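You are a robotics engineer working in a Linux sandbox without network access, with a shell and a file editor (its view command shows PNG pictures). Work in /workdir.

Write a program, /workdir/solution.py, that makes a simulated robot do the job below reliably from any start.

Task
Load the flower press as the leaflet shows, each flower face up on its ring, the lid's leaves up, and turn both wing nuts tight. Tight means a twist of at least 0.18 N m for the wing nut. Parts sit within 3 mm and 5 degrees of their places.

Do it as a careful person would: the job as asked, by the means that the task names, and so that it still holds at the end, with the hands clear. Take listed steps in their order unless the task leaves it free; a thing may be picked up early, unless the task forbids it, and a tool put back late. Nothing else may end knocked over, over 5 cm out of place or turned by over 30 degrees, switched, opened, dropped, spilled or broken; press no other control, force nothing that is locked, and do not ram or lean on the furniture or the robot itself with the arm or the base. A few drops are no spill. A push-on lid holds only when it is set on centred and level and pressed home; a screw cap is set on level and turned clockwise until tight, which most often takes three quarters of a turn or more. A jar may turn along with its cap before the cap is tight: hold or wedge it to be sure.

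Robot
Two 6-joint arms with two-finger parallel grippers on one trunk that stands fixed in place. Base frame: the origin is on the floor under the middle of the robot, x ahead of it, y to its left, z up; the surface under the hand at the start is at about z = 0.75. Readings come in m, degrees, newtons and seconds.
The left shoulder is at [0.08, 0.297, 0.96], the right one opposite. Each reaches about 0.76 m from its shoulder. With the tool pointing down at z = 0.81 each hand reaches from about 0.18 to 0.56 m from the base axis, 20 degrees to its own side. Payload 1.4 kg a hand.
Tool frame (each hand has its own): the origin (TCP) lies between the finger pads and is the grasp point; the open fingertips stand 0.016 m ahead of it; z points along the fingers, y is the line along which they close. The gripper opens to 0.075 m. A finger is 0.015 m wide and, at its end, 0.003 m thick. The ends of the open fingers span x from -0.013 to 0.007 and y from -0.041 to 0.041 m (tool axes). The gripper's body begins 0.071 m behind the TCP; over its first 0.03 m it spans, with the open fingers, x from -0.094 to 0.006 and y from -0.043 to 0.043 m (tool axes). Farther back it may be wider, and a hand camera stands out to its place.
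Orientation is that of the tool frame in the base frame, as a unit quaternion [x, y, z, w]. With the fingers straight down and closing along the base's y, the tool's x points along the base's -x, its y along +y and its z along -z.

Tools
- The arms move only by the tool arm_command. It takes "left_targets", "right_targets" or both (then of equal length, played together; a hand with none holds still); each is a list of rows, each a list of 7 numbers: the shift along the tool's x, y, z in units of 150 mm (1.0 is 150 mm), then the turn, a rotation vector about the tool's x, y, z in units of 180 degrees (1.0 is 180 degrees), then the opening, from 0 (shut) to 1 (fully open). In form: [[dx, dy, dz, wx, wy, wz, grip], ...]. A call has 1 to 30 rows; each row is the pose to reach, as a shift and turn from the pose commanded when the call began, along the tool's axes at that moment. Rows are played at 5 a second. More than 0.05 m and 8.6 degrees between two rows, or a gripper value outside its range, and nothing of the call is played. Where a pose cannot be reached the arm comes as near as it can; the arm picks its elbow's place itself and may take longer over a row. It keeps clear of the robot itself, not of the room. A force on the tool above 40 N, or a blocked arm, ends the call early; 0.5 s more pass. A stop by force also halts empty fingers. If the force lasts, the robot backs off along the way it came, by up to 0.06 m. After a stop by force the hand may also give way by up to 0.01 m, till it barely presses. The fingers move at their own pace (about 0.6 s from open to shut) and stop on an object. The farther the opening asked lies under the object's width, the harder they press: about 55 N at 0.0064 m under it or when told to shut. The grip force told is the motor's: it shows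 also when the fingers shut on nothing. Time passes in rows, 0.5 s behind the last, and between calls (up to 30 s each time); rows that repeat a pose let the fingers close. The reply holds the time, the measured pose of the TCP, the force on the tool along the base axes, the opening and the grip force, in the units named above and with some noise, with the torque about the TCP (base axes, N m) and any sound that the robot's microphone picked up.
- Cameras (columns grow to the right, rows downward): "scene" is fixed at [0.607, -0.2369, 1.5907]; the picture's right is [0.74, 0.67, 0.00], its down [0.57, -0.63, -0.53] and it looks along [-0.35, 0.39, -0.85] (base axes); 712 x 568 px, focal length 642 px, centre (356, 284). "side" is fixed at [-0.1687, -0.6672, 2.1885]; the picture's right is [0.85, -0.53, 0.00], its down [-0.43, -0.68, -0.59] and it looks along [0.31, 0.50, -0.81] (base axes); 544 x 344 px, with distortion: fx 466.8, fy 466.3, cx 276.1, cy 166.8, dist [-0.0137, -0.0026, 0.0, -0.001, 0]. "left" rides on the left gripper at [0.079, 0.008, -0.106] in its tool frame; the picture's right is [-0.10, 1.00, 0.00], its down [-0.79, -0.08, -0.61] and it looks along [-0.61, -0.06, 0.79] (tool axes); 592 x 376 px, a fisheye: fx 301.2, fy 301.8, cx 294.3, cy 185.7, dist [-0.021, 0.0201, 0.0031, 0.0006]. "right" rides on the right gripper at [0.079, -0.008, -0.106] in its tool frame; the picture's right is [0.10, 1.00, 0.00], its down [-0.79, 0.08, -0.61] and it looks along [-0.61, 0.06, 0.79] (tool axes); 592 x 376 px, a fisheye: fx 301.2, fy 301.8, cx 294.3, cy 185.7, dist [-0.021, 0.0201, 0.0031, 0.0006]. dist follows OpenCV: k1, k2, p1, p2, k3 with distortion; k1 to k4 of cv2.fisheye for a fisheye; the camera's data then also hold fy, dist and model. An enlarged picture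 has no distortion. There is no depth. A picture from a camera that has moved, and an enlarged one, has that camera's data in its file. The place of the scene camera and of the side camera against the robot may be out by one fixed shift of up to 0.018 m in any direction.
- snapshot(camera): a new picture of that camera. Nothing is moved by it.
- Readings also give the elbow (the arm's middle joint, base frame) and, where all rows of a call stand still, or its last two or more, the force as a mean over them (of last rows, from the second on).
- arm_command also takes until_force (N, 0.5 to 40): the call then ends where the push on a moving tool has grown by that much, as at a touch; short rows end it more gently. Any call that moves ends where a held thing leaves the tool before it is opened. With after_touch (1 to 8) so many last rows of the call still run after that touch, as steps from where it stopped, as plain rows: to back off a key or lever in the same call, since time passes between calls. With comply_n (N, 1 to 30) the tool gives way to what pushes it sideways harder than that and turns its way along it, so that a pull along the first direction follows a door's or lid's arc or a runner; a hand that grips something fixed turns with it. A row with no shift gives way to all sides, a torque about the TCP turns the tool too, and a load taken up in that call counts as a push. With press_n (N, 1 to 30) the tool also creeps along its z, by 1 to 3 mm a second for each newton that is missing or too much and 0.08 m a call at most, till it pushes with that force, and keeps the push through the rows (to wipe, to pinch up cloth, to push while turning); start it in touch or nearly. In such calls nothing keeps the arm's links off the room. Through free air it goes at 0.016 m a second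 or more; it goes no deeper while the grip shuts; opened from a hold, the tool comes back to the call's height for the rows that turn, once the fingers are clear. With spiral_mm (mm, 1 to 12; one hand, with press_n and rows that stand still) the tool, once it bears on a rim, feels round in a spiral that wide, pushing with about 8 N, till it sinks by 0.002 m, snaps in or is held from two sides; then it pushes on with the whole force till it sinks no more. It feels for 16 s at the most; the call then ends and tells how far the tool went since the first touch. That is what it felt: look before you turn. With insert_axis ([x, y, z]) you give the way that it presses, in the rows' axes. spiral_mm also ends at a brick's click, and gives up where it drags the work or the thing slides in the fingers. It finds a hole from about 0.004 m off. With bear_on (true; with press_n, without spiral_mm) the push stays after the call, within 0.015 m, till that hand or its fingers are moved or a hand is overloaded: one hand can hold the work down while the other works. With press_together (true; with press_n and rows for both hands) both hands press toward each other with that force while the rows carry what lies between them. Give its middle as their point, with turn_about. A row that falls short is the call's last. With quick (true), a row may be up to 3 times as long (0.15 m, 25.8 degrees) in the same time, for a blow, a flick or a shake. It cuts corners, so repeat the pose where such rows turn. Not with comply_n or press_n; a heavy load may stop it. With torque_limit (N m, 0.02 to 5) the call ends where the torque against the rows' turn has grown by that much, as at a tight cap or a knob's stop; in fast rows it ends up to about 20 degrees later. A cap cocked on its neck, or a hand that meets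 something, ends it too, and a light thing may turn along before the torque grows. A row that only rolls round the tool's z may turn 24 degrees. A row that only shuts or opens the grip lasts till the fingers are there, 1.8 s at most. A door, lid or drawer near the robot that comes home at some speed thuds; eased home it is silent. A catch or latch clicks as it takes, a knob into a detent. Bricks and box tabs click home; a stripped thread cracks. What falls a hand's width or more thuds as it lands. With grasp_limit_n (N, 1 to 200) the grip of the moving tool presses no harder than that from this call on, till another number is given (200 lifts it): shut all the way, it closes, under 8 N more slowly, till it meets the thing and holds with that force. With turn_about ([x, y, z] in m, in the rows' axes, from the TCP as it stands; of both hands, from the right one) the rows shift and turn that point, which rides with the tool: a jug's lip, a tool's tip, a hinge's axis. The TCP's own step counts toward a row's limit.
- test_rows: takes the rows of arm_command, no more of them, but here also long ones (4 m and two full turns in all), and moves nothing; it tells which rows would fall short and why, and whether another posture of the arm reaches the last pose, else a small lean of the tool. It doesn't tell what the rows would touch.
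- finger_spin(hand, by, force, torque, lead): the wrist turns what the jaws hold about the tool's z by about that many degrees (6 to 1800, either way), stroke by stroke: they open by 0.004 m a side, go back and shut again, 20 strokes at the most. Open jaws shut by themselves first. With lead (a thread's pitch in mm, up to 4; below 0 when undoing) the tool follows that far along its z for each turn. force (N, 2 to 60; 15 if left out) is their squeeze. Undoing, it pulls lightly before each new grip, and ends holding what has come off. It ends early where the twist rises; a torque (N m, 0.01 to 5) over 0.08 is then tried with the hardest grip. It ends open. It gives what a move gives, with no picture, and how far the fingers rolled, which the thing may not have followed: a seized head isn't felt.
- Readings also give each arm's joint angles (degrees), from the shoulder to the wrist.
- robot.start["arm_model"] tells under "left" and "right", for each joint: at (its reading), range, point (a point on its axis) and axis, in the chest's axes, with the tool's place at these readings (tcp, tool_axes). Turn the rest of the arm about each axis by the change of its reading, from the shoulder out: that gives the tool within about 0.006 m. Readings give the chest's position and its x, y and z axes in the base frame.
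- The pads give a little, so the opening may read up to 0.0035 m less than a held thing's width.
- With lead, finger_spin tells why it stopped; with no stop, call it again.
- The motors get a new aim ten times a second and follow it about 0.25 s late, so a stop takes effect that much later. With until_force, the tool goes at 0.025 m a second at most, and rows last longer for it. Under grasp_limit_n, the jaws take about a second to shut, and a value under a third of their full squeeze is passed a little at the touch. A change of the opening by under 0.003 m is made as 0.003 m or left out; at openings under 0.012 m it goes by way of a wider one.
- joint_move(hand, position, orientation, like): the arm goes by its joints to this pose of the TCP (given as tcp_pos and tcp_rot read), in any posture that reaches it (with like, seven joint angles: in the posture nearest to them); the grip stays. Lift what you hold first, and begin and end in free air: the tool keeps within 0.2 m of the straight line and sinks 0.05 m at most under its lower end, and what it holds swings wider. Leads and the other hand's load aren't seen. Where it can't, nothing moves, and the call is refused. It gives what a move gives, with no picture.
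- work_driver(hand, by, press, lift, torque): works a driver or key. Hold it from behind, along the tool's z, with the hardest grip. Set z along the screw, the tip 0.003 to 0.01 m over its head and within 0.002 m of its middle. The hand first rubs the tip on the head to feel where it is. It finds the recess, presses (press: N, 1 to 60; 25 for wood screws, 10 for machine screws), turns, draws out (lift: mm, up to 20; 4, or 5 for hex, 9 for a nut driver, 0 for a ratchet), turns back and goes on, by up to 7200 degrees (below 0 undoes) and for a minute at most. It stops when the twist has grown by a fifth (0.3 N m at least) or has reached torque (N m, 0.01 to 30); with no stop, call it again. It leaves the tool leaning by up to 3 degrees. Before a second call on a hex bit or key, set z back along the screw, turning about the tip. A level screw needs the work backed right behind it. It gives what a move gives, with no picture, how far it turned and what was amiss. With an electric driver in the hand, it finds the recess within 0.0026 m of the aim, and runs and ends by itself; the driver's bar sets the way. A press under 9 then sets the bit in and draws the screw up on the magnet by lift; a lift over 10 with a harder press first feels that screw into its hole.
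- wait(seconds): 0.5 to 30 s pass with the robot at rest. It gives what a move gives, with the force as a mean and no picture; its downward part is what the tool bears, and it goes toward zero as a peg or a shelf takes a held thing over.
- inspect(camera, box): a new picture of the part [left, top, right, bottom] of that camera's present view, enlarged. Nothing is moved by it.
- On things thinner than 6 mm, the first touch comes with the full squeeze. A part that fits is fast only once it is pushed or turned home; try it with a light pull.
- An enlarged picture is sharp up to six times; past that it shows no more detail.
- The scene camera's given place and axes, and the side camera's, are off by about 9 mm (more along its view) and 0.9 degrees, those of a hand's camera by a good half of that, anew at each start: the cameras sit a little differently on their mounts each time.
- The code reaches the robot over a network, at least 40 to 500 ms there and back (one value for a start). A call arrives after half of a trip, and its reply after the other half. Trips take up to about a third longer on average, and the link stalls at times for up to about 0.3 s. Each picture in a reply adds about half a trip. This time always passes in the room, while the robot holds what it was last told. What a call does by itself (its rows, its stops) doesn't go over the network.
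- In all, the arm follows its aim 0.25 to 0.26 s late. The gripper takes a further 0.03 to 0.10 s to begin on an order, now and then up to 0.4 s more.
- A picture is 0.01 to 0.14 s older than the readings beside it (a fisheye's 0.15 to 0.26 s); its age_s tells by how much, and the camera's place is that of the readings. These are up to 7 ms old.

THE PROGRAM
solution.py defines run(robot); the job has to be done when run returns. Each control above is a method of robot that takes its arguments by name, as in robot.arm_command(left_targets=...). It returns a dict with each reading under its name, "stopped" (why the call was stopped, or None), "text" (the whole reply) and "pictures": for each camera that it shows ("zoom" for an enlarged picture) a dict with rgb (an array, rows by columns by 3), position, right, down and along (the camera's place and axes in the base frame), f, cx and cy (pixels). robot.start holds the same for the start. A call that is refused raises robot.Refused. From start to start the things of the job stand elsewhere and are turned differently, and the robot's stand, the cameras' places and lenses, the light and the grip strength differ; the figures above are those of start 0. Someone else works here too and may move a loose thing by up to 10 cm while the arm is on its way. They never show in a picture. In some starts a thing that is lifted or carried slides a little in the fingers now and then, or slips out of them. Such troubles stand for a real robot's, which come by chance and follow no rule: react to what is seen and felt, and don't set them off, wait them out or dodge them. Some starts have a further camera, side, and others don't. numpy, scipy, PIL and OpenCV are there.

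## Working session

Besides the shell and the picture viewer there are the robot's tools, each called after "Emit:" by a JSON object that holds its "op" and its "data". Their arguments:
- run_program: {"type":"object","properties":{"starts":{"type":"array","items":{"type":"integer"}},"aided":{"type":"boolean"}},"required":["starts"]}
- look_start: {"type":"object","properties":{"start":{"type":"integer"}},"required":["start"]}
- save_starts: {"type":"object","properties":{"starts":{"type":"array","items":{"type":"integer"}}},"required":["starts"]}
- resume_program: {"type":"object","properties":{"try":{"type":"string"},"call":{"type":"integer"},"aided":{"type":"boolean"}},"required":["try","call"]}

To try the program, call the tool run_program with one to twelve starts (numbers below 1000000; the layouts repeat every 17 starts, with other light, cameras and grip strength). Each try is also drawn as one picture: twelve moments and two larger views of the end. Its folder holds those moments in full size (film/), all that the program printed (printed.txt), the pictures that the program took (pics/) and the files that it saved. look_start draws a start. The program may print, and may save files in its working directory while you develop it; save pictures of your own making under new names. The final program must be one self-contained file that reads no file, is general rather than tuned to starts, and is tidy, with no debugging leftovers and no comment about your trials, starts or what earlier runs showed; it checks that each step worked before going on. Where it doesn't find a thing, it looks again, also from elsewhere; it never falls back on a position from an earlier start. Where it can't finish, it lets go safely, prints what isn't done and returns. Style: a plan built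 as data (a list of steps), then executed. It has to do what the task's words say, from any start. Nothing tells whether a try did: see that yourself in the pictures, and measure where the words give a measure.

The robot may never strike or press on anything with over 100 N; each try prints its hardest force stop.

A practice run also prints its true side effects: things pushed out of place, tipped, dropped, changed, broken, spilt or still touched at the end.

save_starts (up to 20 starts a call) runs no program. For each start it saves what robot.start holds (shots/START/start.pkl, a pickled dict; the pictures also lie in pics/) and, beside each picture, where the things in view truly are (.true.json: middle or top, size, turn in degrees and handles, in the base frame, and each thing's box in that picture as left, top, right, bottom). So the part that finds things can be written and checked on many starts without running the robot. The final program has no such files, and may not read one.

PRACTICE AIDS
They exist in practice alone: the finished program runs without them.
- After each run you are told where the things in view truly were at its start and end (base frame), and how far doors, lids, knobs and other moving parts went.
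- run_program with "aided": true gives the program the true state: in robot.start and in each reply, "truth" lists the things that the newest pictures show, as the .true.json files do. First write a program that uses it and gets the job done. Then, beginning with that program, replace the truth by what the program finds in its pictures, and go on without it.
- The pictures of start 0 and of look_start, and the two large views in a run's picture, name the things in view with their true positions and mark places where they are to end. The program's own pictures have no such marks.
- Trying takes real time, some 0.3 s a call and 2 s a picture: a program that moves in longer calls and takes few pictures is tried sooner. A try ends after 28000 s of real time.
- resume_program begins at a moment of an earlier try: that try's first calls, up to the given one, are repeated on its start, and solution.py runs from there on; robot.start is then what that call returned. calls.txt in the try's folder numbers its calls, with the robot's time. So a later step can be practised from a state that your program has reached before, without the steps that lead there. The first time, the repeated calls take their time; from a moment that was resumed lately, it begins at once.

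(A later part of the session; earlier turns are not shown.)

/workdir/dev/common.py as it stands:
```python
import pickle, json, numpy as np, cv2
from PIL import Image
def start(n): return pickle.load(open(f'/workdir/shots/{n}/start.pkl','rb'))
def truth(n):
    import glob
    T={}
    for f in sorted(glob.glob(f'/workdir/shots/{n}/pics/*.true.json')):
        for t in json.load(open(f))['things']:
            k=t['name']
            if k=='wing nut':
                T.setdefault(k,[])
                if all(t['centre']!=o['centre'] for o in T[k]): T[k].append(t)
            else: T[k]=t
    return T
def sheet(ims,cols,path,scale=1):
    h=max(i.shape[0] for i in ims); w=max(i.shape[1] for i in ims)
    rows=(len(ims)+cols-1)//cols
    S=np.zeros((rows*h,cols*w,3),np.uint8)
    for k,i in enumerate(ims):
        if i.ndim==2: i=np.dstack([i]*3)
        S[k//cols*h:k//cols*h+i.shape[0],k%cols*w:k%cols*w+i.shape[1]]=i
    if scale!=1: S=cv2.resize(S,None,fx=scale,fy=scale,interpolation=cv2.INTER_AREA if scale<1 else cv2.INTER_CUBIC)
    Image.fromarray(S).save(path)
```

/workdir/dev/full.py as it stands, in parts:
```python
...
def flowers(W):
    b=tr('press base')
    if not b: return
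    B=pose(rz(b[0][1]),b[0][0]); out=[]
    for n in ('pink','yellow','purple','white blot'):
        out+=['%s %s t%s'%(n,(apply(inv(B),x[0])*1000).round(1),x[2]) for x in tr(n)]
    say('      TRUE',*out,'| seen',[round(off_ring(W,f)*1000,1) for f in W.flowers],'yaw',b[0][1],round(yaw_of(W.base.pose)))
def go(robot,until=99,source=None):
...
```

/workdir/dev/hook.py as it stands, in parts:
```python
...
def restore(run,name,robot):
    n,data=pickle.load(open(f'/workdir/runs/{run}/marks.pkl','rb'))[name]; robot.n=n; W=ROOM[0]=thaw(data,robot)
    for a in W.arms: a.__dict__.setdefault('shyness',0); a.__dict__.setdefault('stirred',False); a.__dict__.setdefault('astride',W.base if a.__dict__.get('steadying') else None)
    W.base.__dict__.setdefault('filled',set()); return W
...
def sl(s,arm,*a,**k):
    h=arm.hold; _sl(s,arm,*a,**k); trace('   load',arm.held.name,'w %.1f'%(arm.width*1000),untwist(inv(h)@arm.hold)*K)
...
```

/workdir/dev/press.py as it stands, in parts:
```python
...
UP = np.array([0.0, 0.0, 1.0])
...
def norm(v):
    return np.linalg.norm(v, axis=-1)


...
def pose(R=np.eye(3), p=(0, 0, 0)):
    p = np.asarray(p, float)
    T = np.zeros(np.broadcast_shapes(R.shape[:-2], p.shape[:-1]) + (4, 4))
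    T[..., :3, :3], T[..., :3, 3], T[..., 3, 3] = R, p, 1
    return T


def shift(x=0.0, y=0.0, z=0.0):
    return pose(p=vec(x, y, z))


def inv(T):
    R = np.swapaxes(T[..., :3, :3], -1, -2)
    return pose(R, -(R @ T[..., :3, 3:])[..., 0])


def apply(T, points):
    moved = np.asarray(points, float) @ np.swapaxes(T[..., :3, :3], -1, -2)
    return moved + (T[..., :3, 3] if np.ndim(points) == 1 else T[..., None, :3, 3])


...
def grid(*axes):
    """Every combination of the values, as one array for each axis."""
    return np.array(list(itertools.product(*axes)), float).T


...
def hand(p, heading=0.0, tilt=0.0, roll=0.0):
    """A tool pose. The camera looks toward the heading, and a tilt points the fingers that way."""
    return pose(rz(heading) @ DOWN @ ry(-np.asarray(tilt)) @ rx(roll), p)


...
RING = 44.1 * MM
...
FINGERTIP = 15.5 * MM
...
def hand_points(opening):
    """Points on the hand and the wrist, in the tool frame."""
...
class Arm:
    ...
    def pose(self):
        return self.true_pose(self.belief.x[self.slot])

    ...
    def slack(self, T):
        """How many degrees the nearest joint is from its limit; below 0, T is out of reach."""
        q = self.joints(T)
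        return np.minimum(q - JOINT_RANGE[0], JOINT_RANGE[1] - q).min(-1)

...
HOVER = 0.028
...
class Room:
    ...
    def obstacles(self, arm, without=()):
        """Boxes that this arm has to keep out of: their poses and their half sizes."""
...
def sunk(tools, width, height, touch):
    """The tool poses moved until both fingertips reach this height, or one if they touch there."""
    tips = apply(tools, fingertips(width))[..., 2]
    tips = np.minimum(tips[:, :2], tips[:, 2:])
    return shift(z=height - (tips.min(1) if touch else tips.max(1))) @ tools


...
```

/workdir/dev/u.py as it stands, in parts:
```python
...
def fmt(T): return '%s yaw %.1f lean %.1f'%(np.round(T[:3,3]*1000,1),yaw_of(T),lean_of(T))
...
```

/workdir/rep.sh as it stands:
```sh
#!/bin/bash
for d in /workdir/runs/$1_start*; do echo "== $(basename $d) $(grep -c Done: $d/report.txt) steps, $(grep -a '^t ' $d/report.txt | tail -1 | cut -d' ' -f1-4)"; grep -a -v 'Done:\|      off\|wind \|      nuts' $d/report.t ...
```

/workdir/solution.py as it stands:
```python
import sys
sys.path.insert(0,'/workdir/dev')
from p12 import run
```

Emit:
{"op": "run_program", "data": {"starts": [36,41,42,43,44,45,46,47,49,37,57,50], "aided": true}}

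```text
start 36: the program ran to its end; ended at 482 s after 201 calls; force stops 0; side effects: none; picture: runs/030_start36/film.png
truly, at the start (base frame, m): press base middle [0.508, 0.015, 0.784], turned -180.0 degrees; white blotting pad middle [0.318, 0.328, 0.777], turned -89.0 degrees; green blotting pad middle [0.413, 0.33, 0.777], turned -89.0 degrees; press lid middle [0.508, 0.332, 0.781], turned -89.0 degrees; pink cosmos middle [0.513, -0.173, 0.781], turned -89.0 degrees; yellow daisy middle [0.363, -0.176, 0.781], turned -89.0 degrees; purple aster middle [0.438, -0.175, 0.781], turned -89.0 degrees; wing nut middle [0.596, 0.199, 0.755], turned 88.0 degrees; wing nut middle [0.432, 0.104, 0.764], turned 165.0 degrees; drying stand middle [0.438, -0.175, 0.769], turned -89.0 degrees; blue project board middle [0.412, 0.095, 0.754], turned -89.0 degrees; slatted rest middle [0.413, 0.33, 0.767], turned -89.0 degrees
truly, at the end (base frame, m): press base middle [0.314, 0.002, 0.784], turned 90.0 degrees; white blotting pad middle [0.313, 0.002, 0.777], turned 90.0 degrees; green blotting pad middle [0.313, 0.001, 0.786], turned 90.0 degrees; press lid middle [0.314, 0.001, 0.795], turned 91.0 degrees; pink cosmos middle [0.314, -0.042, 0.782], turned -89.0 degrees; yellow daisy middle [0.314, 0.001, 0.782], turned -89.0 degrees; purple aster middle [0.313, 0.045, 0.782], turned -89.0 degrees; wing nut middle [0.527, 0.084, 0.769], turned 165.0 degrees; wing nut middle [0.425, 0.014, 0.769], turned 75.0 degrees; blue project board middle [0.412, 0.095, 0.754], turned -89.0 degrees; drying stand middle [0.438, -0.175, 0.769], turned -89.0 degrees; flower press leaflet middle [0.715, 0.05, 0.883], turned -90.0 degrees; slatted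 rest middle [0.413, 0.33, 0.767], turned -89.0 degrees
steps 12 cpu 71

start 41: the program ran to its end; ended at 1728 s after 692 calls; force stops 0; side effects: press nut is still touched; picture: runs/030_start41/film.png
truly, at the start (base frame, m): press base middle [0.51, 0.006, 0.784], turned 166.0 degrees; white blotting pad middle [0.375, 0.275, 0.777], turned -90.0 degrees; green blotting pad middle [0.47, 0.275, 0.777], turned -90.0 degrees; press lid middle [0.565, 0.275, 0.781], turned -90.0 degrees; pink cosmos middle [0.56, -0.23, 0.781], turned -90.0 degrees; yellow daisy middle [0.41, -0.23, 0.781], turned -90.0 degrees; purple aster middle [0.485, -0.23, 0.781], turned -90.0 degrees; wing nut middle [0.635, 0.135, 0.762], turned 125.0 degrees; wing nut middle [0.408, 0.149, 0.764], turned -145.0 degrees; drying stand middle [0.485, -0.23, 0.769], turned -90.0 degrees; blue project board middle [0.465, 0.04, 0.754], turned -90.0 degrees; slatted rest middle [0.47, 0.275, 0.767], turned -90.0 degrees; statice sprig middle [0.591, 0.499, 0.793], turned 180.0 degrees; small cotton boll middle [0.587, 0.509, 0.788], turned 180.0 degrees; bunny tail middle [0.604, 0.523, 0.799], turned 180.0 degrees; seed head middle [0.606, 0.496, 0.794], turned 180.0 degrees
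truly, at the end (base frame, m): press base middle [0.346, -0.001, 0.784], turned 90.0 degrees; white blotting pad middle [0.347, -0.001, 0.777], turned 90.0 degrees; green blotting pad middle [0.346, -0.001, 0.786], turned 90.0 degrees; press lid middle [0.346, -0.001, 0.795], turned 90.0 degrees; pink cosmos middle [0.346, -0.045, 0.782], turned -90.0 degrees; yellow daisy middle [0.347, 0.0, 0.782], turned -90.0 degrees; purple aster middle [0.347, 0.043, 0.782], turned -90.0 degrees; wing nut middle [0.635, 0.135, 0.762], turned 125.0 degrees; wing nut middle [0.222, 0.396, 0.971], turned -180.0 degrees; drying stand middle [0.485, -0.23, 0.769], turned -90.0 degrees; blue project board middle [0.465, 0.04, 0.754], turned -90.0 degrees; slatted rest middle [0.47, 0.275, 0.767], turned -90.0 degrees; statice sprig middle [0.591, 0.499, 0.793], turned 180.0 degrees; small cotton boll middle [0.587, 0.509, 0.788], turned 180.0 degrees; seed head middle [0.606, 0.496, 0.794], turned 180.0 degrees; bunny tail middle [0.604, 0.523, 0.799], turned 180.0 degrees
steps 10 cpu 673

start 42: the program ran to its end; ended at 434 s after 214 calls; force stops 0; side effects: none; picture: runs/030_start42/film.png
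truly, at the start (base frame, m): press base middle [0.501, 0.034, 0.784], turned 73.0 degrees; white blotting pad middle [0.387, 0.344, 0.777], turned -92.0 degrees; green blotting pad middle [0.482, 0.341, 0.777], turned -92.0 degrees; press lid middle [0.576, 0.339, 0.781], turned -92.0 degrees; pink cosmos middle [0.558, -0.166, 0.781], turned -92.0 degrees; yellow daisy middle [0.408, -0.162, 0.781], turned -92.0 degrees; purple aster middle [0.483, -0.164, 0.781], turned -92.0 degrees; wing nut middle [0.336, -0.101, 0.764], turned 93.0 degrees; wing nut middle [0.288, 0.051, 0.758], turned -119.0 degrees; blue project board middle [0.47, 0.107, 0.754], turned -92.0 degrees; drying stand middle [0.483, -0.164, 0.769], turned -92.0 degrees; slatted rest middle [0.482, 0.341, 0.767], turned -92.0 degrees
truly, at the end (base frame, m): press base middle [0.4, 0.047, 0.784], turned -90.0 degrees; white blotting pad middle [0.399, 0.047, 0.777], turned -90.0 degrees; green blotting pad middle [0.4, 0.046, 0.786], turned -90.0 degrees; press lid middle [0.399, 0.047, 0.795], turned -90.0 degrees; pink cosmos middle [0.4, 0.092, 0.782], turned -92.0 degrees; yellow daisy middle [0.4, 0.046, 0.782], turned -92.0 degrees; purple aster middle [0.4, 0.004, 0.782], turned -91.0 degrees; wing nut middle [0.336, -0.101, 0.764], turned 93.0 degrees; wing nut middle [0.287, 0.051, 0.757], turned -120.0 degrees; blue project board middle [0.47, 0.107, 0.754], turned -92.0 degrees; drying stand middle [0.483, -0.164, 0.769], turned -92.0 degrees; slatted rest middle [0.482, 0.341, 0.767], turned -92.0 degrees
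steps 10 cpu 73

start 43: the program ran to its end; ended at 946 s after 389 calls; force stops 0; side effects: none; picture: runs/030_start43/film.png
truly, at the start (base frame, m): press base middle [0.479, 0.096, 0.784], turned -112.0 degrees; white blotting pad middle [0.278, 0.341, 0.777], turned -90.0 degrees; green blotting pad middle [0.373, 0.341, 0.777], turned -90.0 degrees; press lid middle [0.468, 0.34, 0.781], turned -90.0 degrees; pink cosmos middle [0.463, -0.165, 0.781], turned -90.0 degrees; yellow daisy middle [0.313, -0.164, 0.781], turned -90.0 degrees; purple aster middle [0.388, -0.164, 0.781], turned -90.0 degrees; wing nut middle [0.536, -0.067, 0.762], turned 159.0 degrees; wing nut middle [0.282, 0.202, 0.764], turned 154.0 degrees; blue project board middle [0.368, 0.106, 0.754], turned -90.0 degrees; slatted rest middle [0.373, 0.341, 0.767], turned -90.0 degrees; drying stand middle [0.388, -0.164, 0.769], turned -90.0 degrees; flower press leaflet middle [0.665, 0.05, 0.883], turned -90.0 degrees
truly, at the end (base frame, m): press base middle [0.327, 0.004, 0.784], turned 90.0 degrees; white blotting pad middle [0.327, 0.003, 0.777], turned 90.0 degrees; green blotting pad middle [0.327, 0.004, 0.786], turned 90.0 degrees; press lid middle [0.326, 0.004, 0.795], turned 90.0 degrees; pink cosmos middle [0.328, -0.041, 0.782], turned -90.0 degrees; yellow daisy middle [0.328, 0.002, 0.782], turned -90.0 degrees; purple aster middle [0.327, 0.047, 0.782], turned -90.0 degrees; wing nut middle [0.436, 0.005, 0.769], turned -15.0 degrees; wing nut middle [0.313, 0.199, 0.769], turned 138.0 degrees; blue project board middle [0.368, 0.106, 0.754], turned -90.0 degrees; flower press leaflet middle [0.665, 0.05, 0.883], turned -90.0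 degrees; drying stand middle [0.388, -0.164, 0.769], turned -90.0 degrees; slatted rest middle [0.373, 0.341, 0.767], turned -90.0 degrees
steps 12 cpu 272

start 44: the program ran to its end; ended at 579 s after 294 calls; force stops 0; side effects: none; picture: runs/030_start44/film.png
truly, at the start (base frame, m): press base middle [0.374, 0.049, 0.784], turned 106.0 degrees; white blotting pad middle [0.37, 0.299, 0.777], turned -89.0 degrees; green blotting pad middle [0.465, 0.301, 0.777], turned -89.0 degrees; press lid middle [0.56, 0.303, 0.781], turned -89.0 degrees; pink cosmos middle [0.566, -0.202, 0.781], turned -89.0 degrees; yellow daisy middle [0.416, -0.205, 0.781], turned -89.0 degrees; purple aster middle [0.491, -0.204, 0.781], turned -89.0 degrees; wing nut middle [0.567, -0.276, 0.764], turned -20.0 degrees; wing nut middle [0.341, -0.142, 0.764], turned -132.0 degrees; drying stand middle [0.491, -0.204, 0.769], turned -89.0 degrees; blue project board middle [0.465, 0.066, 0.754], turned -89.0 degrees; slatted rest middle [0.465, 0.301, 0.767], turned -89.0 degrees
truly, at the end (base frame, m): press base middle [0.363, 0.024, 0.784], turned 90.0 degrees; white blotting pad middle [0.362, 0.025, 0.777], turned 90.0 degrees; green blotting pad middle [0.362, 0.024, 0.786], turned 90.0 degrees; press lid middle [0.362, 0.024, 0.795], turned 90.0 degrees; pink cosmos middle [0.362, -0.022, 0.782], turned -91.0 degrees; yellow daisy middle [0.361, 0.024, 0.782], turned -89.0 degrees; purple aster middle [0.363, 0.067, 0.782], turned -87.0 degrees; wing nut middle [0.456, -0.095, 0.769], turned 130.0 degrees; wing nut middle [0.48, -0.031, 0.769], turned -22.0 degrees; blue project board middle [0.465, 0.066, 0.754], turned -89.0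 degrees; drying stand middle [0.491, -0.204, 0.769], turned -89.0 degrees; flower press leaflet middle [0.758, 0.061, 0.883], turned -90.0 degrees; slatted rest middle [0.465, 0.301, 0.767], turned -89.0 degrees; statice sprig middle [0.591, 0.549, 0.793], turned 180.0 degrees; small cotton boll middle [0.587, 0.559, 0.788], turned 180.0 degrees; seed head middle [0.606, 0.546, 0.794], turned 180.0 degrees
steps 12 cpu 83

start 45: the program ran to its end; ended at 594 s after 314 calls; force stops 0; side effects: none; picture: runs/030_start45/film.png
truly, at the start (base frame, m): press base middle [0.365, 0.085, 0.784], turned -8.0 degrees; white blotting pad middle [0.323, 0.249, 0.777], turned -88.0 degrees; green blotting pad middle [0.418, 0.252, 0.777], turned -88.0 degrees; press lid middle [0.513, 0.255, 0.781], turned -88.0 degrees; pink cosmos middle [0.523, -0.25, 0.781], turned -88.0 degrees; yellow daisy middle [0.373, -0.255, 0.781], turned -88.0 degrees; purple aster middle [0.448, -0.253, 0.781], turned -88.0 degrees; wing nut middle [0.597, 0.043, 0.759], turned 94.0 degrees; wing nut middle [0.524, -0.182, 0.764], turned 152.0 degrees; drying stand middle [0.448, -0.253, 0.769], turned -88.0 degrees; blue project board middle [0.42, 0.017, 0.754], turned -88.0 degrees; slatted rest middle [0.418, 0.252, 0.767], turned -88.0 degrees
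truly, at the end (base frame, m): press base middle [0.329, -0.008, 0.784], turned -90.0 degrees; white blotting pad middle [0.33, -0.008, 0.777], turned -90.0 degrees; green blotting pad middle [0.328, -0.008, 0.786], turned -90.0 degrees; press lid middle [0.328, -0.008, 0.795], turned -90.0 degrees; pink cosmos middle [0.33, 0.037, 0.782], turned -88.0 degrees; yellow daisy middle [0.33, -0.008, 0.782], turned -89.0 degrees; purple aster middle [0.329, -0.051, 0.782], turned -91.0 degrees; wing nut middle [0.597, 0.043, 0.759], turned 95.0 degrees; wing nut middle [0.524, -0.182, 0.764], turned 152.0 degrees; blue project board middle [0.42, 0.017, 0.754], turned -88.0 degrees; slatted rest middle [0.418, 0.252, 0.767], turned -88.0 degrees; drying stand middle [0.448, -0.253, 0.769], turned -88.0 degrees; flower press leaflet middle [0.715, 0.0, 0.883], turned -90.0 degrees
steps 10 cpu 88

start 46: the program ran to its end; ended at 156 s after 71 calls; force stops 0; side effects: none; picture: runs/030_start46/film.png
truly, at the start (base frame, m): press base middle [0.393, 0.052, 0.784], turned -2.0 degrees; white blotting pad middle [0.301, 0.309, 0.777], turned -86.0 degrees; green blotting pad middle [0.396, 0.317, 0.777], turned -86.0 degrees; press lid middle [0.49, 0.324, 0.781], turned -86.0 degrees; pink cosmos middle [0.524, -0.18, 0.781], turned -86.0 degrees; yellow daisy middle [0.374, -0.192, 0.781], turned -86.0 degrees; purple aster middle [0.449, -0.186, 0.781], turned -86.0 degrees; wing nut middle [0.234, 0.014, 0.76], turned -42.0 degrees; wing nut middle [0.595, 0.005, 0.757], turned -7.0 degrees; slatted rest middle [0.396, 0.317, 0.767], turned -86.0 degrees; drying stand middle [0.449, -0.186, 0.769], turned -86.0 degrees; blue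 project board middle [0.408, 0.082, 0.754], turned -86.0 degrees; statice sprig middle [0.541, 0.499, 0.793], turned 180.0 degrees; seed head middle [0.556, 0.496, 0.794], turned 180.0 degrees; small cotton boll middle [0.537, 0.509, 0.788], turned 180.0 degrees; straw flower middle [0.57, 0.504, 0.799], turned 180.0 degrees
truly, at the end (base frame, m): press base middle [0.356, -0.004, 0.784], turned -90.0 degrees; white blotting pad middle [0.356, -0.004, 0.777], turned -90.0 degrees; green blotting pad middle [0.396, 0.317, 0.777], turned -86.0 degrees; press lid middle [0.49, 0.324, 0.781], turned -86.0 degrees; pink cosmos middle [0.524, -0.18, 0.781], turned -86.0 degrees; yellow daisy middle [0.374, -0.192, 0.781], turned -86.0 degrees; purple aster middle [0.449, -0.186, 0.781], turned -86.0 degrees; wing nut middle [0.234, 0.014, 0.76], turned -42.0 degrees; wing nut middle [0.595, 0.005, 0.757], turned -7.0 degrees; blue project board middle [0.408, 0.082, 0.754], turned -86.0 degrees; drying stand middle [0.449, -0.186, 0.769], turned -86.0 degrees; slatted rest middle [0.396, 0.317, 0.767], turned -86.0 degrees; flower press leaflet middle [0.715, 0.0, 0.883], turned -90.0 degrees
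steps 4 cpu 40

start 47: the program ran to its end; ended at 445 s after 216 calls; force stops 0; side effects: none; picture: runs/030_start47/film.png
truly, at the start (base frame, m): press base middle [0.469, -0.033, 0.784], turned 89.0 degrees; white blotting pad middle [0.324, 0.219, 0.777], turned -90.0 degrees; green blotting pad middle [0.419, 0.219, 0.777], turned -90.0 degrees; press lid middle [0.514, 0.219, 0.781], turned -90.0 degrees; pink cosmos middle [0.509, -0.286, 0.781], turned -90.0 degrees; yellow daisy middle [0.359, -0.286, 0.781], turned -90.0 degrees; purple aster middle [0.434, -0.286, 0.781], turned -90.0 degrees; wing nut middle [0.209, 0.07, 0.754], turned 60.0 degrees; wing nut middle [0.323, -0.033, 0.764], turned 86.0 degrees; drying stand middle [0.434, -0.286, 0.769], turned -90.0 degrees; slatted rest middle [0.419, 0.219, 0.767], turned -90.0 degrees; blue project board middle [0.414, -0.016, 0.754], turned -90.0 degrees; flower press leaflet middle [0.71, -0.06, 0.883], turned -90.0 degrees; statice sprig middle [0.541, 0.449, 0.793], turned 180.0 degrees
truly, at the end (base frame, m): press base middle [0.431, -0.01, 0.784], turned 90.0 degrees; white blotting pad middle [0.432, -0.01, 0.777], turned 90.0 degrees; green blotting pad middle [0.431, -0.01, 0.786], turned 90.0 degrees; press lid middle [0.431, -0.01, 0.795], turned 90.0 degrees; pink cosmos middle [0.432, -0.055, 0.782], turned -87.0 degrees; yellow daisy middle [0.432, -0.009, 0.782], turned -90.0 degrees; purple aster middle [0.431, 0.035, 0.782], turned -91.0 degrees; wing nut middle [0.331, 0.016, 0.769], turned 92.0 degrees; wing nut middle [0.323, -0.132, 0.769], turned 40.0 degrees; drying stand middle [0.434, -0.286, 0.769], turned -90.0 degrees; blue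 project board middle [0.414, -0.016, 0.754], turned -90.0 degrees; slatted rest middle [0.419, 0.219, 0.767], turned -90.0 degrees; flower press leaflet middle [0.71, -0.06, 0.883], turned -90.0 degrees; statice sprig middle [0.541, 0.449, 0.793], turned 180.0 degrees; small cotton boll middle [0.537, 0.459, 0.788], turned 180.0 degrees; seed head middle [0.556, 0.446, 0.794], turned 180.0 degrees
steps 12 cpu 89

start 49: the program ran to its end; ended at 495 s after 247 calls; force stops 0; side effects: none; picture: runs/030_start49/film.png
truly, at the start (base frame, m): press base middle [0.547, 0.121, 0.784], turned -50.0 degrees; white blotting pad middle [0.342, 0.338, 0.777], turned -86.0 degrees; green blotting pad middle [0.437, 0.345, 0.777], turned -86.0 degrees; press lid middle [0.532, 0.352, 0.781], turned -86.0 degrees; pink cosmos middle [0.565, -0.152, 0.781], turned -86.0 degrees; yellow daisy middle [0.415, -0.163, 0.781], turned -86.0 degrees; purple aster middle [0.49, -0.157, 0.781], turned -86.0 degrees; wing nut middle [0.593, -0.239, 0.759], turned 13.0 degrees; wing nut middle [0.438, 0.079, 0.764], turned 32.0 degrees; blue project board middle [0.45, 0.11, 0.754], turned -86.0 degrees; slatted rest middle [0.437, 0.345, 0.767], turned -86.0 degrees; drying stand middle [0.49, -0.157, 0.769], turned -86.0 degrees
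truly, at the end (base frame, m): press base middle [0.34, 0.0, 0.784], turned -91.0 degrees; white blotting pad middle [0.34, 0.0, 0.777], turned -91.0 degrees; green blotting pad middle [0.34, -0.001, 0.786], turned -91.0 degrees; press lid middle [0.339, -0.001, 0.795], turned -91.0 degrees; pink cosmos middle [0.34, 0.043, 0.782], turned -85.0 degrees; yellow daisy middle [0.341, 0.0, 0.782], turned -86.0 degrees; purple aster middle [0.339, -0.044, 0.782], turned -86.0 degrees; wing nut middle [0.593, -0.239, 0.758], turned 13.0 degrees; wing nut middle [0.459, 0.054, 0.769], turned 59.0 degrees; drying stand middle [0.49, -0.157, 0.769], turned -86.0 degrees; slatted rest middle [0.437, 0.345, 0.767], turned -86.0 degrees; flower press leaflet middle [0.765, 0.05, 0.883], turned -90.0 degrees; blue project board middle [0.45, 0.11, 0.754], turned -86.0 degrees; statice sprig middle [0.591, 0.549, 0.793], turned 180.0 degrees; small cotton boll middle [0.587, 0.559, 0.788], turned 180.0 degrees; seed head middle [0.606, 0.546, 0.794], turned 180.0 degrees
steps 11 cpu 92

start 37: the program ran to its end; ended at 373 s after 186 calls; force stops 0; side effects: none; picture: runs/030_start37/film.png
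truly, at the start (base frame, m): press base middle [0.291, -0.123, 0.784], turned 175.0 degrees; white blotting pad middle [0.245, 0.182, 0.777], turned -85.0 degrees; green blotting pad middle [0.339, 0.19, 0.777], turned -85.0 degrees; press lid middle [0.434, 0.198, 0.781], turned -85.0 degrees; pink cosmos middle [0.471, -0.306, 0.781], turned -85.0 degrees; yellow daisy middle [0.321, -0.318, 0.781], turned -85.0 degrees; purple aster middle [0.396, -0.312, 0.781], turned -85.0 degrees; wing nut middle [0.451, -0.017, 0.764], turned 165.0 degrees; wing nut middle [0.449, -0.244, 0.764], turned -9.0 degrees; blue project board middle [0.354, -0.045, 0.754], turned -85.0 degrees; drying stand middle [0.396, -0.312, 0.769], turned -85.0 degrees; slatted rest middle [0.339, 0.19, 0.767], turned -85.0 degrees; flower press leaflet middle [0.665, -0.05, 0.883], turned -90.0 degrees
truly, at the end (base frame, m): press base middle [0.335, -0.036, 0.784], turned -91.0 degrees; white blotting pad middle [0.336, -0.035, 0.777], turned -91.0 degrees; green blotting pad middle [0.334, -0.036, 0.786], turned -91.0 degrees; press lid middle [0.334, -0.035, 0.795], turned -91.0 degrees; pink cosmos middle [0.335, 0.008, 0.782], turned -87.0 degrees; yellow daisy middle [0.335, -0.035, 0.782], turned -85.0 degrees; purple aster middle [0.336, -0.078, 0.782], turned -85.0 degrees; wing nut middle [0.452, 0.061, 0.769], turned 95.0 degrees; wing nut middle [0.391, -0.198, 0.769], turned 67.0 degrees; drying stand middle [0.396, -0.312, 0.769], turned -85.0 degrees; blue project board middle [0.354, -0.045, 0.754], turned -85.0 degrees; flower press leaflet middle [0.665, -0.05, 0.883], turned -90.0 degrees; statice sprig middle [0.491, 0.449, 0.793], turned 180.0 degrees; small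 cotton boll middle [0.487, 0.459, 0.788], turned 180.0 degrees; slatted rest middle [0.339, 0.19, 0.767], turned -85.0 degrees; seed head middle [0.506, 0.446, 0.794], turned 180.0 degrees
steps 12 cpu 66

start 57: the program ran to its end; ended at 501 s after 231 calls; force stops 0; side effects: none; picture: runs/030_start57/film.png
truly, at the start (base frame, m): press base middle [0.417, -0.038, 0.784], turned 87.0 degrees; white blotting pad middle [0.277, 0.18, 0.777], turned -90.0 degrees; green blotting pad middle [0.372, 0.18, 0.777], turned -90.0 degrees; press lid middle [0.467, 0.181, 0.781], turned -90.0 degrees; pink cosmos middle [0.465, -0.324, 0.781], turned -90.0 degrees; yellow daisy middle [0.315, -0.325, 0.781], turned -90.0 degrees; purple aster middle [0.39, -0.324, 0.781], turned -90.0 degrees; wing nut middle [0.268, -0.124, 0.764], turned -51.0 degrees; wing nut middle [0.515, -0.121, 0.764], turned 127.0 degrees; drying stand middle [0.39, -0.324, 0.769], turned -90.0 degrees; blue project board middle [0.369, -0.055, 0.754], turned -90.0 degrees; slatted rest middle [0.372, 0.18, 0.767], turned -90.0 degrees; flower press leaflet middle [0.659, -0.108, 0.883], turned -90.0 degrees; statice sprig middle [0.491, 0.399, 0.793], turned 180.0 degrees
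truly, at the end (base frame, m): press base middle [0.389, -0.028, 0.784], turned 88.0 degrees; white blotting pad middle [0.39, -0.029, 0.777], turned -92.0 degrees; green blotting pad middle [0.389, -0.029, 0.786], turned -92.0 degrees; press lid middle [0.389, -0.029, 0.795], turned 88.0 degrees; pink cosmos middle [0.387, -0.074, 0.782], turned -92.0 degrees; yellow daisy middle [0.389, -0.029, 0.782], turned -91.0 degrees; purple aster middle [0.391, 0.016, 0.782], turned -92.0 degrees; wing nut middle [0.26, -0.135, 0.769], turned -32.0 degrees; wing nut middle [0.276, 0.037, 0.769], turned 168.0 degrees; blue project board middle [0.369, -0.055, 0.754], turned -90.0 degrees; drying stand middle [0.39, -0.324, 0.769], turned -90.0 degrees; statice sprig middle [0.491, 0.399, 0.793], turned 180.0 degrees; small cotton boll middle [0.487, 0.409, 0.788], turned 180.0 degrees; bunny tail middle [0.504, 0.423, 0.799], turned 180.0 degrees; cotton boll middle [0.498, 0.437, 0.791], turned 180.0 degrees; seed head middle [0.506, 0.396, 0.794], turned 180.0 degrees
steps 12 cpu 101

start 50: the program ran to its end; ended at 155 s after 69 calls; force stops 0; side effects: none; picture: runs/030_start50/film.png
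truly, at the start (base frame, m): press base middle [0.43, -0.089, 0.784], turned -176.0 degrees; white blotting pad middle [0.236, 0.286, 0.777], turned -84.0 degrees; green blotting pad middle [0.33, 0.295, 0.777], turned -84.0 degrees; press lid middle [0.425, 0.305, 0.781], turned -84.0 degrees; pink cosmos middle [0.469, -0.198, 0.781], turned -84.0 degrees; yellow daisy middle [0.32, -0.213, 0.781], turned -84.0 degrees; purple aster middle [0.394, -0.206, 0.781], turned -84.0 degrees; wing nut middle [0.484, 0.093, 0.764], turned -91.0 degrees; wing nut middle [0.223, -0.074, 0.764], turned -96.0 degrees; blue project board middle [0.348, 0.061, 0.754], turned -84.0 degrees; drying stand middle [0.394, -0.206, 0.769], turned -84.0 degrees; slatted rest middle [0.33, 0.295, 0.767], turned -84.0 degrees; flower press leaflet middle [0.665, 0.0, 0.883], turned -90.0 degrees
truly, at the end (base frame, m): press base middle [0.359, 0.041, 0.784], turned -80.0 degrees; white blotting pad middle [0.358, 0.04, 0.777], turned -80.0 degrees; green blotting pad middle [0.33, 0.295, 0.777], turned -84.0 degrees; press lid middle [0.425, 0.305, 0.781], turned -84.0 degrees; pink cosmos middle [0.469, -0.198, 0.781], turned -84.0 degrees; yellow daisy middle [0.32, -0.213, 0.781], turned -84.0 degrees; purple aster middle [0.394, -0.206, 0.781], turned -84.0 degrees; wing nut middle [0.484, 0.093, 0.764], turned -91.0 degrees; wing nut middle [0.223, -0.074, 0.764], turned -96.0 degrees; blue project board middle [0.348, 0.061, 0.754], turned -84.0 degrees; drying stand middle [0.394, -0.206, 0.769], turned -84.0 degrees; slatted rest middle [0.33, 0.295, 0.767], turned -84.0 degrees; flower press leaflet middle [0.665, 0.0, 0.883], turned -90.0 degrees
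steps 4 cpu 45
```

```bash
cd /workdir; ./rep.sh 030 220
```

```text
== 030_start36 12 steps, t 481 c 201
      TRUE pink [-44.  -1.  -2.] t0 yellow [-1. -1. -2.] t0 purple [43.  0. -2.] t0 white blot [ 0.  0. -7.] t0 | seen [np.float64(0.8), np.float64(1.5), np.float64(1.5)] yaw 90.0 90
== 030_start37 12 steps, t 373 c 186
t 74 c 26 Trouble (set the press within reach of both hands): the base has slipped out of the fingers.
      TRUE pink [-44.   -0.8  -2. ] t0 yellow [ 0.  0. -2.] t0 purple [43.   0.8 -2. ] t0 white blot [ 0.  0. -7.] t0 | seen [np.float64(1.2), np.float64(0.5), np.float64(1.4)] yaw -91.0 -91
== 030_start41 10 steps, t 1724 c 690
t 284 c 149 Trouble (lay the purple flower on its ring): the purple flower does not stay in the middle of its ring.
      TRUE pink [-43.   1.  -2.] t0 yellow [ 1. -1. -2.] t0 purple [45. -1. -2.] t0 white blot [ 1. -1. -7.] t0 | seen [np.float64(1.9), np.float64(1.2), np.float64(0.2)] yaw 90.0 90
t 428 c 223 Trouble (stand the left wing nut up): the wing nut has slipped out of the fingers.
t 766 c 338 Trouble (stand the left wing nut up): the wing nut is nowhere to be seen.
t 1090 c 454 Trouble (stand the left wing nut up): the wing nut is nowhere to be seen.
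t 1415 c 574 Trouble (stand the left wing nut up): the wing nut is nowhere to be seen.
t 1724 c 690 Trouble (stand the left wing nut up): the wing nut is nowhere to be seen.
GAVE UP stand the left wing nut up
== 030_start42 10 steps, t 431 c 212
      TRUE pink [-45.   0.  -2.] t0 yellow [ 1.  0. -2.] t0 purple [43.  0. -2.] t0 white blot [ 0.  0. -7.] t0 | seen [np.float64(1.0), np.float64(0.7), np.float64(1.9)] yaw -90.0 -90
t 340 c 171 Trouble (stand the left wing nut up): the fingers have missed the wing nut.
t 362 c 181 Trouble (stand the left wing nut up): the fingers have missed the wing nut.
t 386 c 192 Trouble (stand the left wing nut up): the fingers have missed the wing nut.
t 409 c 202 Trouble (stand the left wing nut up): the fingers have missed the wing nut.
t 431 c 212 Trouble (stand the left wing nut up): the fingers have missed the wing nut.
GAVE UP stand the left wing nut up
== 030_start43 12 steps, t 945 c 389
      TRUE pink [-46.  -1.  -2.] t0 yellow [-2. -1. -2.] t0 purple [42.  0. -2.] t0 white blot [-1. -1. -7.] t0 | seen [np.float64(0.6), np.float64(1.4), np.float64(1.5)] yaw 90.0 90
t 796 c 325 Trouble (stand the left wing nut up): the wing nut is nowhere to be seen.
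== 030_start44 12 steps, t 579 c 294
t 215 c 103 Trouble (check all three flowers): a flower has strayed from its ring.
t 312 c 161 Trouble (check all three flowers): a flower has strayed from its ring.
      TRUE pink [-46.   0.  -2.] t0 yellow [ 0.  1. -2.] t0 purple [43. -1. -2.] t0 white blot [ 1.  0. -7.] t0 | seen [np.float64(1.3), np.float64(1.4), np.float64(1.9)] yaw 90.0 90
== 030_start45 10 steps, t 590 c 312
t 221 c 98 Trouble (put on the white pad, rings up): the white pad does not go over the studs.
      TRUE pink [-45.    0.2  -2. ] t0 yellow [-0.  1. -2.] t0 purple [43.   0.8 -2. ] t0 white blot [-0.  1. -7.] t0 | seen [np.float64(0.4), np.float64(0.7), np.float64(0.8)] yaw -91.0 -90
t 494 c 257 Trouble (put on the lid, leaves up): the lid does not go over the studs.
t 575 c 304 Trouble (stand the left wing nut up): neither hand can take the wing nut.
t 579 c 306 Trouble (stand the left wing nut up): neither hand can take the wing nut.
t 583 c 308 Trouble (stand the left wing nut up): neither hand can take the wing nut.
t 586 c 310 Trouble (stand the left wing nut up): neither hand can take the wing nut.
t 590 c 312 Trouble (stand the left wing nut up): neither hand can take the wing nut.
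GAVE UP stand the left wing nut up
== 030_start46 4 steps, t 153 c 69
t 141 c 61 Trouble (lay the pink flower on its ring): neither hand can take the pink flower.
t 144 c 63 Trouble (lay the pink flower on its ring): neither hand can take the pink flower.
t 147 c 65 Trouble (lay the pink flower on its ring): neither hand can take the pink flower.
t 150 c 67 Trouble (lay the pink flower on its ring): neither hand can take the pink flower.
t 153 c 69 Trouble (lay the pink flower on its ring): neither hand can take the pink flower.
GAVE UP lay the pink flower on its ring
== 030_start47 12 steps, t 445 c 216
      TRUE pink [-45.  -1.  -2.] t0 yellow [ 1. -1. -2.] t0 purple [45. -1. -2.] t0 white blot [ 0. -1. -7.] t0 | seen [np.float64(1.2), np.float64(0.8), np.float64(0.9)] yaw 90.0 90
t 358 c 176 Trouble (stand the left wing nut up): the wing nut has slipped out of the fingers.
== 030_start49 11 steps, t 492 c 245
      TRUE pink [-43.    0.2  -2. ] t0 yellow [-0.  1. -2.] t0 purple [43.   0.8 -2. ] t0 white blot [-0.  1. -7.] t0 | seen [np.float64(1.7), np.float64(0.7), np.float64(0.9)] yaw -91.0 -91
t 471 c 235 Trouble (stand the right wing nut up): the wing nut is not where it was.
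t 477 c 239 Trouble (stand the right wing nut up): neither hand can take the wing nut.
t 486 c 241 Trouble (stand the right wing nut up): neither hand can take the wing nut.
t 489 c 243 Trouble (stand the right wing nut up): neither hand can take the wing nut.
t 492 c 245 Trouble (stand the right wing nut up): neither hand can take the wing nut.
GAVE UP stand the right wing nut up
== 030_start50 4 steps, t 152 c 67
t 139 c 59 Trouble (lay the pink flower on its ring): neither hand can take the pink flower.
t 143 c 61 Trouble (lay the pink flower on its ring): neither hand can take the pink flower.
t 146 c 63 Trouble (lay the pink flower on its ring): neither hand can take the pink flower.
t 149 c 65 Trouble (lay the pink flower on its ring): neither hand can take the pink flower.
t 152 c 67 Trouble (lay the pink flower on its ring): neither hand can take the pink flower.
GAVE UP lay the pink flower on its ring
== 030_start57 12 steps, t 501 c 231
      TRUE pink [-45.   2.  -2.] t0 yellow [ 0.  1. -2.] t0 purple [45.  0. -2.] t0 white blot [ 0.  0. -7.] t0 | seen [np.float64(1.3), np.float64(1.1), np.float64(0.5)] yaw 90.0 90
```

```bash
cd /workdir
cd dev; cat > t16.py <<'EOF'
from u import *
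import hook
class R: n=0
def why(W,arm,stages,opening,without,margin=0):
    S=np.stack(np.broadcast_arrays(*stages),1); sl=arm.slack(S); ok=sl.min(1)>1.5
    print(arm.side,'reach per stage',(sl>1.5).sum(0),'all',ok.sum(),'best slack',sl.min(1).max().round(1))
    if ok.any():
        boxes,halves=W.obstacles(arm,without); pts=hand_points(opening); spare=0.06*norm(pts*[1,0,1]-UP*FINGERTIP)
        r=np.array([((abs(apply(inv(b)@S[ok],pts))-h).max(-1)-spare).min(-1) for b,h in zip(boxes,halves)])
        best=np.argsort(-r.min((0,2)))[:4]
        for i in best: k=np.unravel_index(r[:,i].argmin(),r[:,i].shape); print('   ',describe(S[ok][i,0]),'clear %.1f'%(r[:,i].min()*1000),'box',k[0],(halves[k[0]]*2000).round(),'stage',k[1],'slack %.0f'%sl[ok][i].min())
def describe(T):
    h=np.degrees(np.arctan2(-T[1,0],-T[0,0])); return 'h %.0f t %.0f r %.0f %s'%(h,np.degrees(np.arcsin(-T[2,0])),np.degrees(np.arcsin(T[2,1])),(T[:3,3]*1000).round())
if __name__=='__main__':
  for run in ('030_start46','030_start50'):
    W=hook.restore(run,4,R()); print(fmt(W.board.pose),fmt(W.base.pose),[fmt(f.pose) for f in W.flowers])
    flower=W.flowers[0]; base=W.base
    seat=pose(flower.pose[:3,:3],apply(base.pose,(-RING,0,base.rise+flower.height+.002)))
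    headings, tilts = grid(range(-180, 180, 15), range(-20, 41, 10))
    tools = sunk(hand(flower.middle, headings, tilts), flower.size[1], flower.pose[2,3]-.0045, False); placed=seat@inv(flower.pose)@tools
    for a in W.arms: why(W,a,[tools, shift(z=HOVER) @ tools, placed, shift(z=HOVER) @ placed],.044,[flower,*W.arms])
EOF
python t16.py
```

```text
[400.5  78.8 759. ] yaw 4.0 lean 0.0 [348.5  -4.9 775.2] yaw -90.1 lean 0.2 ['[572.1 533.3 754. ] yaw 94.8 lean 0.0', '[ 364.4 -193.9  783. ] yaw 94.3 lean 0.0', '[ 439.  -188.3  783. ] yaw 94.3 lean 0.0']
left reach per stage [ 28  27 110 109] all 21 best slack 51.0
    h -90 t -20 r 0 [572. 533. 766.] clear -45.8 box 2 [400. 400. 340.] stage 0 slack 14
    h -90 t -10 r 0 [572. 533. 766.] clear -46.0 box 2 [400. 400. 340.] stage 0 slack 2
    h 45 t 40 r 0 [572. 533. 765.] clear -81.1 box 2 [400. 400. 340.] stage 0 slack 13
    h 30 t 40 r 0 [572. 533. 765.] clear -83.2 box 2 [400. 400. 340.] stage 0 slack 32
right reach per stage [  0   0 100  97] all 0 best slack -8.5
[340.3  58.3 759. ] yaw 5.3 lean 0.0 [352.4  38.2 775.4] yaw -80.0 lean 0.1 ['[502.3 526.8 754. ] yaw 94.0 lean 0.0', '[ 310.5 -214.   783. ] yaw 95.9 lean 0.0', '[ 384.8 -208.9  783. ] yaw 95.9 lean 0.0']
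left reach per stage [ 89  87 110 110] all 57 best slack 55.2
    h -90 t -10 r 0 [502. 527. 766.] clear -57.5 box 2 [400. 400. 340.] stage 0 slack 9
    h -90 t -0 r 0 [502. 527. 765.] clear -58.8 box 2 [400. 400. 340.] stage 0 slack 6
    h -90 t -20 r 0 [502. 527. 766.] clear -59.8 box 2 [400. 400. 340.] stage 0 slack 11
    h -75 t -10 r 0 [502. 527. 766.] clear -63.7 box 2 [400. 400. 340.] stage 0 slack 25
right reach per stage [ 0  0 90 89] all 0 best slack -8.8
```

```bash
cd /workdir && ls && wc -l src/*.py && cat build.sh mk.sh rep.sh && ls dev runs
```

```text
build.sh
dev
mk.sh
pics
rep.sh
runs
shots
solution.py
src
start0
v
  222 src/a_geometry.py
  280 src/b_edges.py
  214 src/c_arm.py
  165 src/d_things.py
  138 src/f_room.py
  273 src/g_sight.py
  113 src/h_hands.py
  184 src/i_steps.py
  136 src/j_nuts.py
  204 src/k_turn.py
   68 src/l_plan.py
 1997 total
#!/bin/bash
cd /workdir; cat src/[a-z]_*.py > dev/press.py
#!/bin/bash
printf "import sys\nsys.path.insert(0,'/workdir/dev')\nfrom $1 import run\n" > /workdir/solution.py
#!/bin/bash
for d in /workdir/runs/$1_start*; do echo "== $(basename $d) $(grep -c Done: $d/report.txt) steps, $(grep -a '^t ' $d/report.txt | tail -1 | cut -d' ' -f1-4)"; grep -a -v 'Done:\|      off\|wind \|      nuts' $d/report.txt | cut -c1-${2:-200}; done
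dev:
__pycache__
armdata.pkl
base.py
bundle.py
common.py
e1.py
e10.py
e11.py
e12.py
e13.py
e14.py
e15.py
e16.py
e17.py
e2.py
e3.py
e4.py
e5.py
e6.py
e7.py
e8.py
e9.py
ed.py
fake.py
full.py
hook.py
log.pkl
m1.py
m2.py
m3.py
m4.py
m5.py
m6.py
m7.py
m8.py
m9.py
p12.py
press.py
sub.py
t1.py
t10.py
t11.py
t12.py
t13.py
t14.py
t15.py
t16.py
t2.py
t3.py
t4.py
t5.py
t6.py
t7.py
t8.py
t9.py
trace.txt
u.py
vis.py
vision.py

runs:
002_start2
003_start0
004_start0
004_start17
005_start0
006_start0
007_start0
007_start16
007_start3
007_start9
008_start0
009_start1
009_start11
009_start12
009_start13
009_start15
009_start2
009_start7
009_start8
010_start19
010_start24
010_start25
010_start27
010_start28
010_start29
010_start30
010_start32
011_start14
011_start4
011_start6
012_start14
013_start14
013_start40
013_start5
014_start4
014_start6
015_start4
015_start6
016_start12
016_start13
016_start4
016_start7
017_start0
017_start1
017_start2
017_start3
017_start4
017_start5
018_start3
019_start5
020_start5
021_start5
022_start5
023_start5
024_start5
025_start5
026_start5
027_start5
028_start5
029_start3
030_start36
030_start37
030_start41
030_start42
030_start43
030_start44
030_start45
030_start46
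030_start47
030_start49
030_start50
030_start57
```

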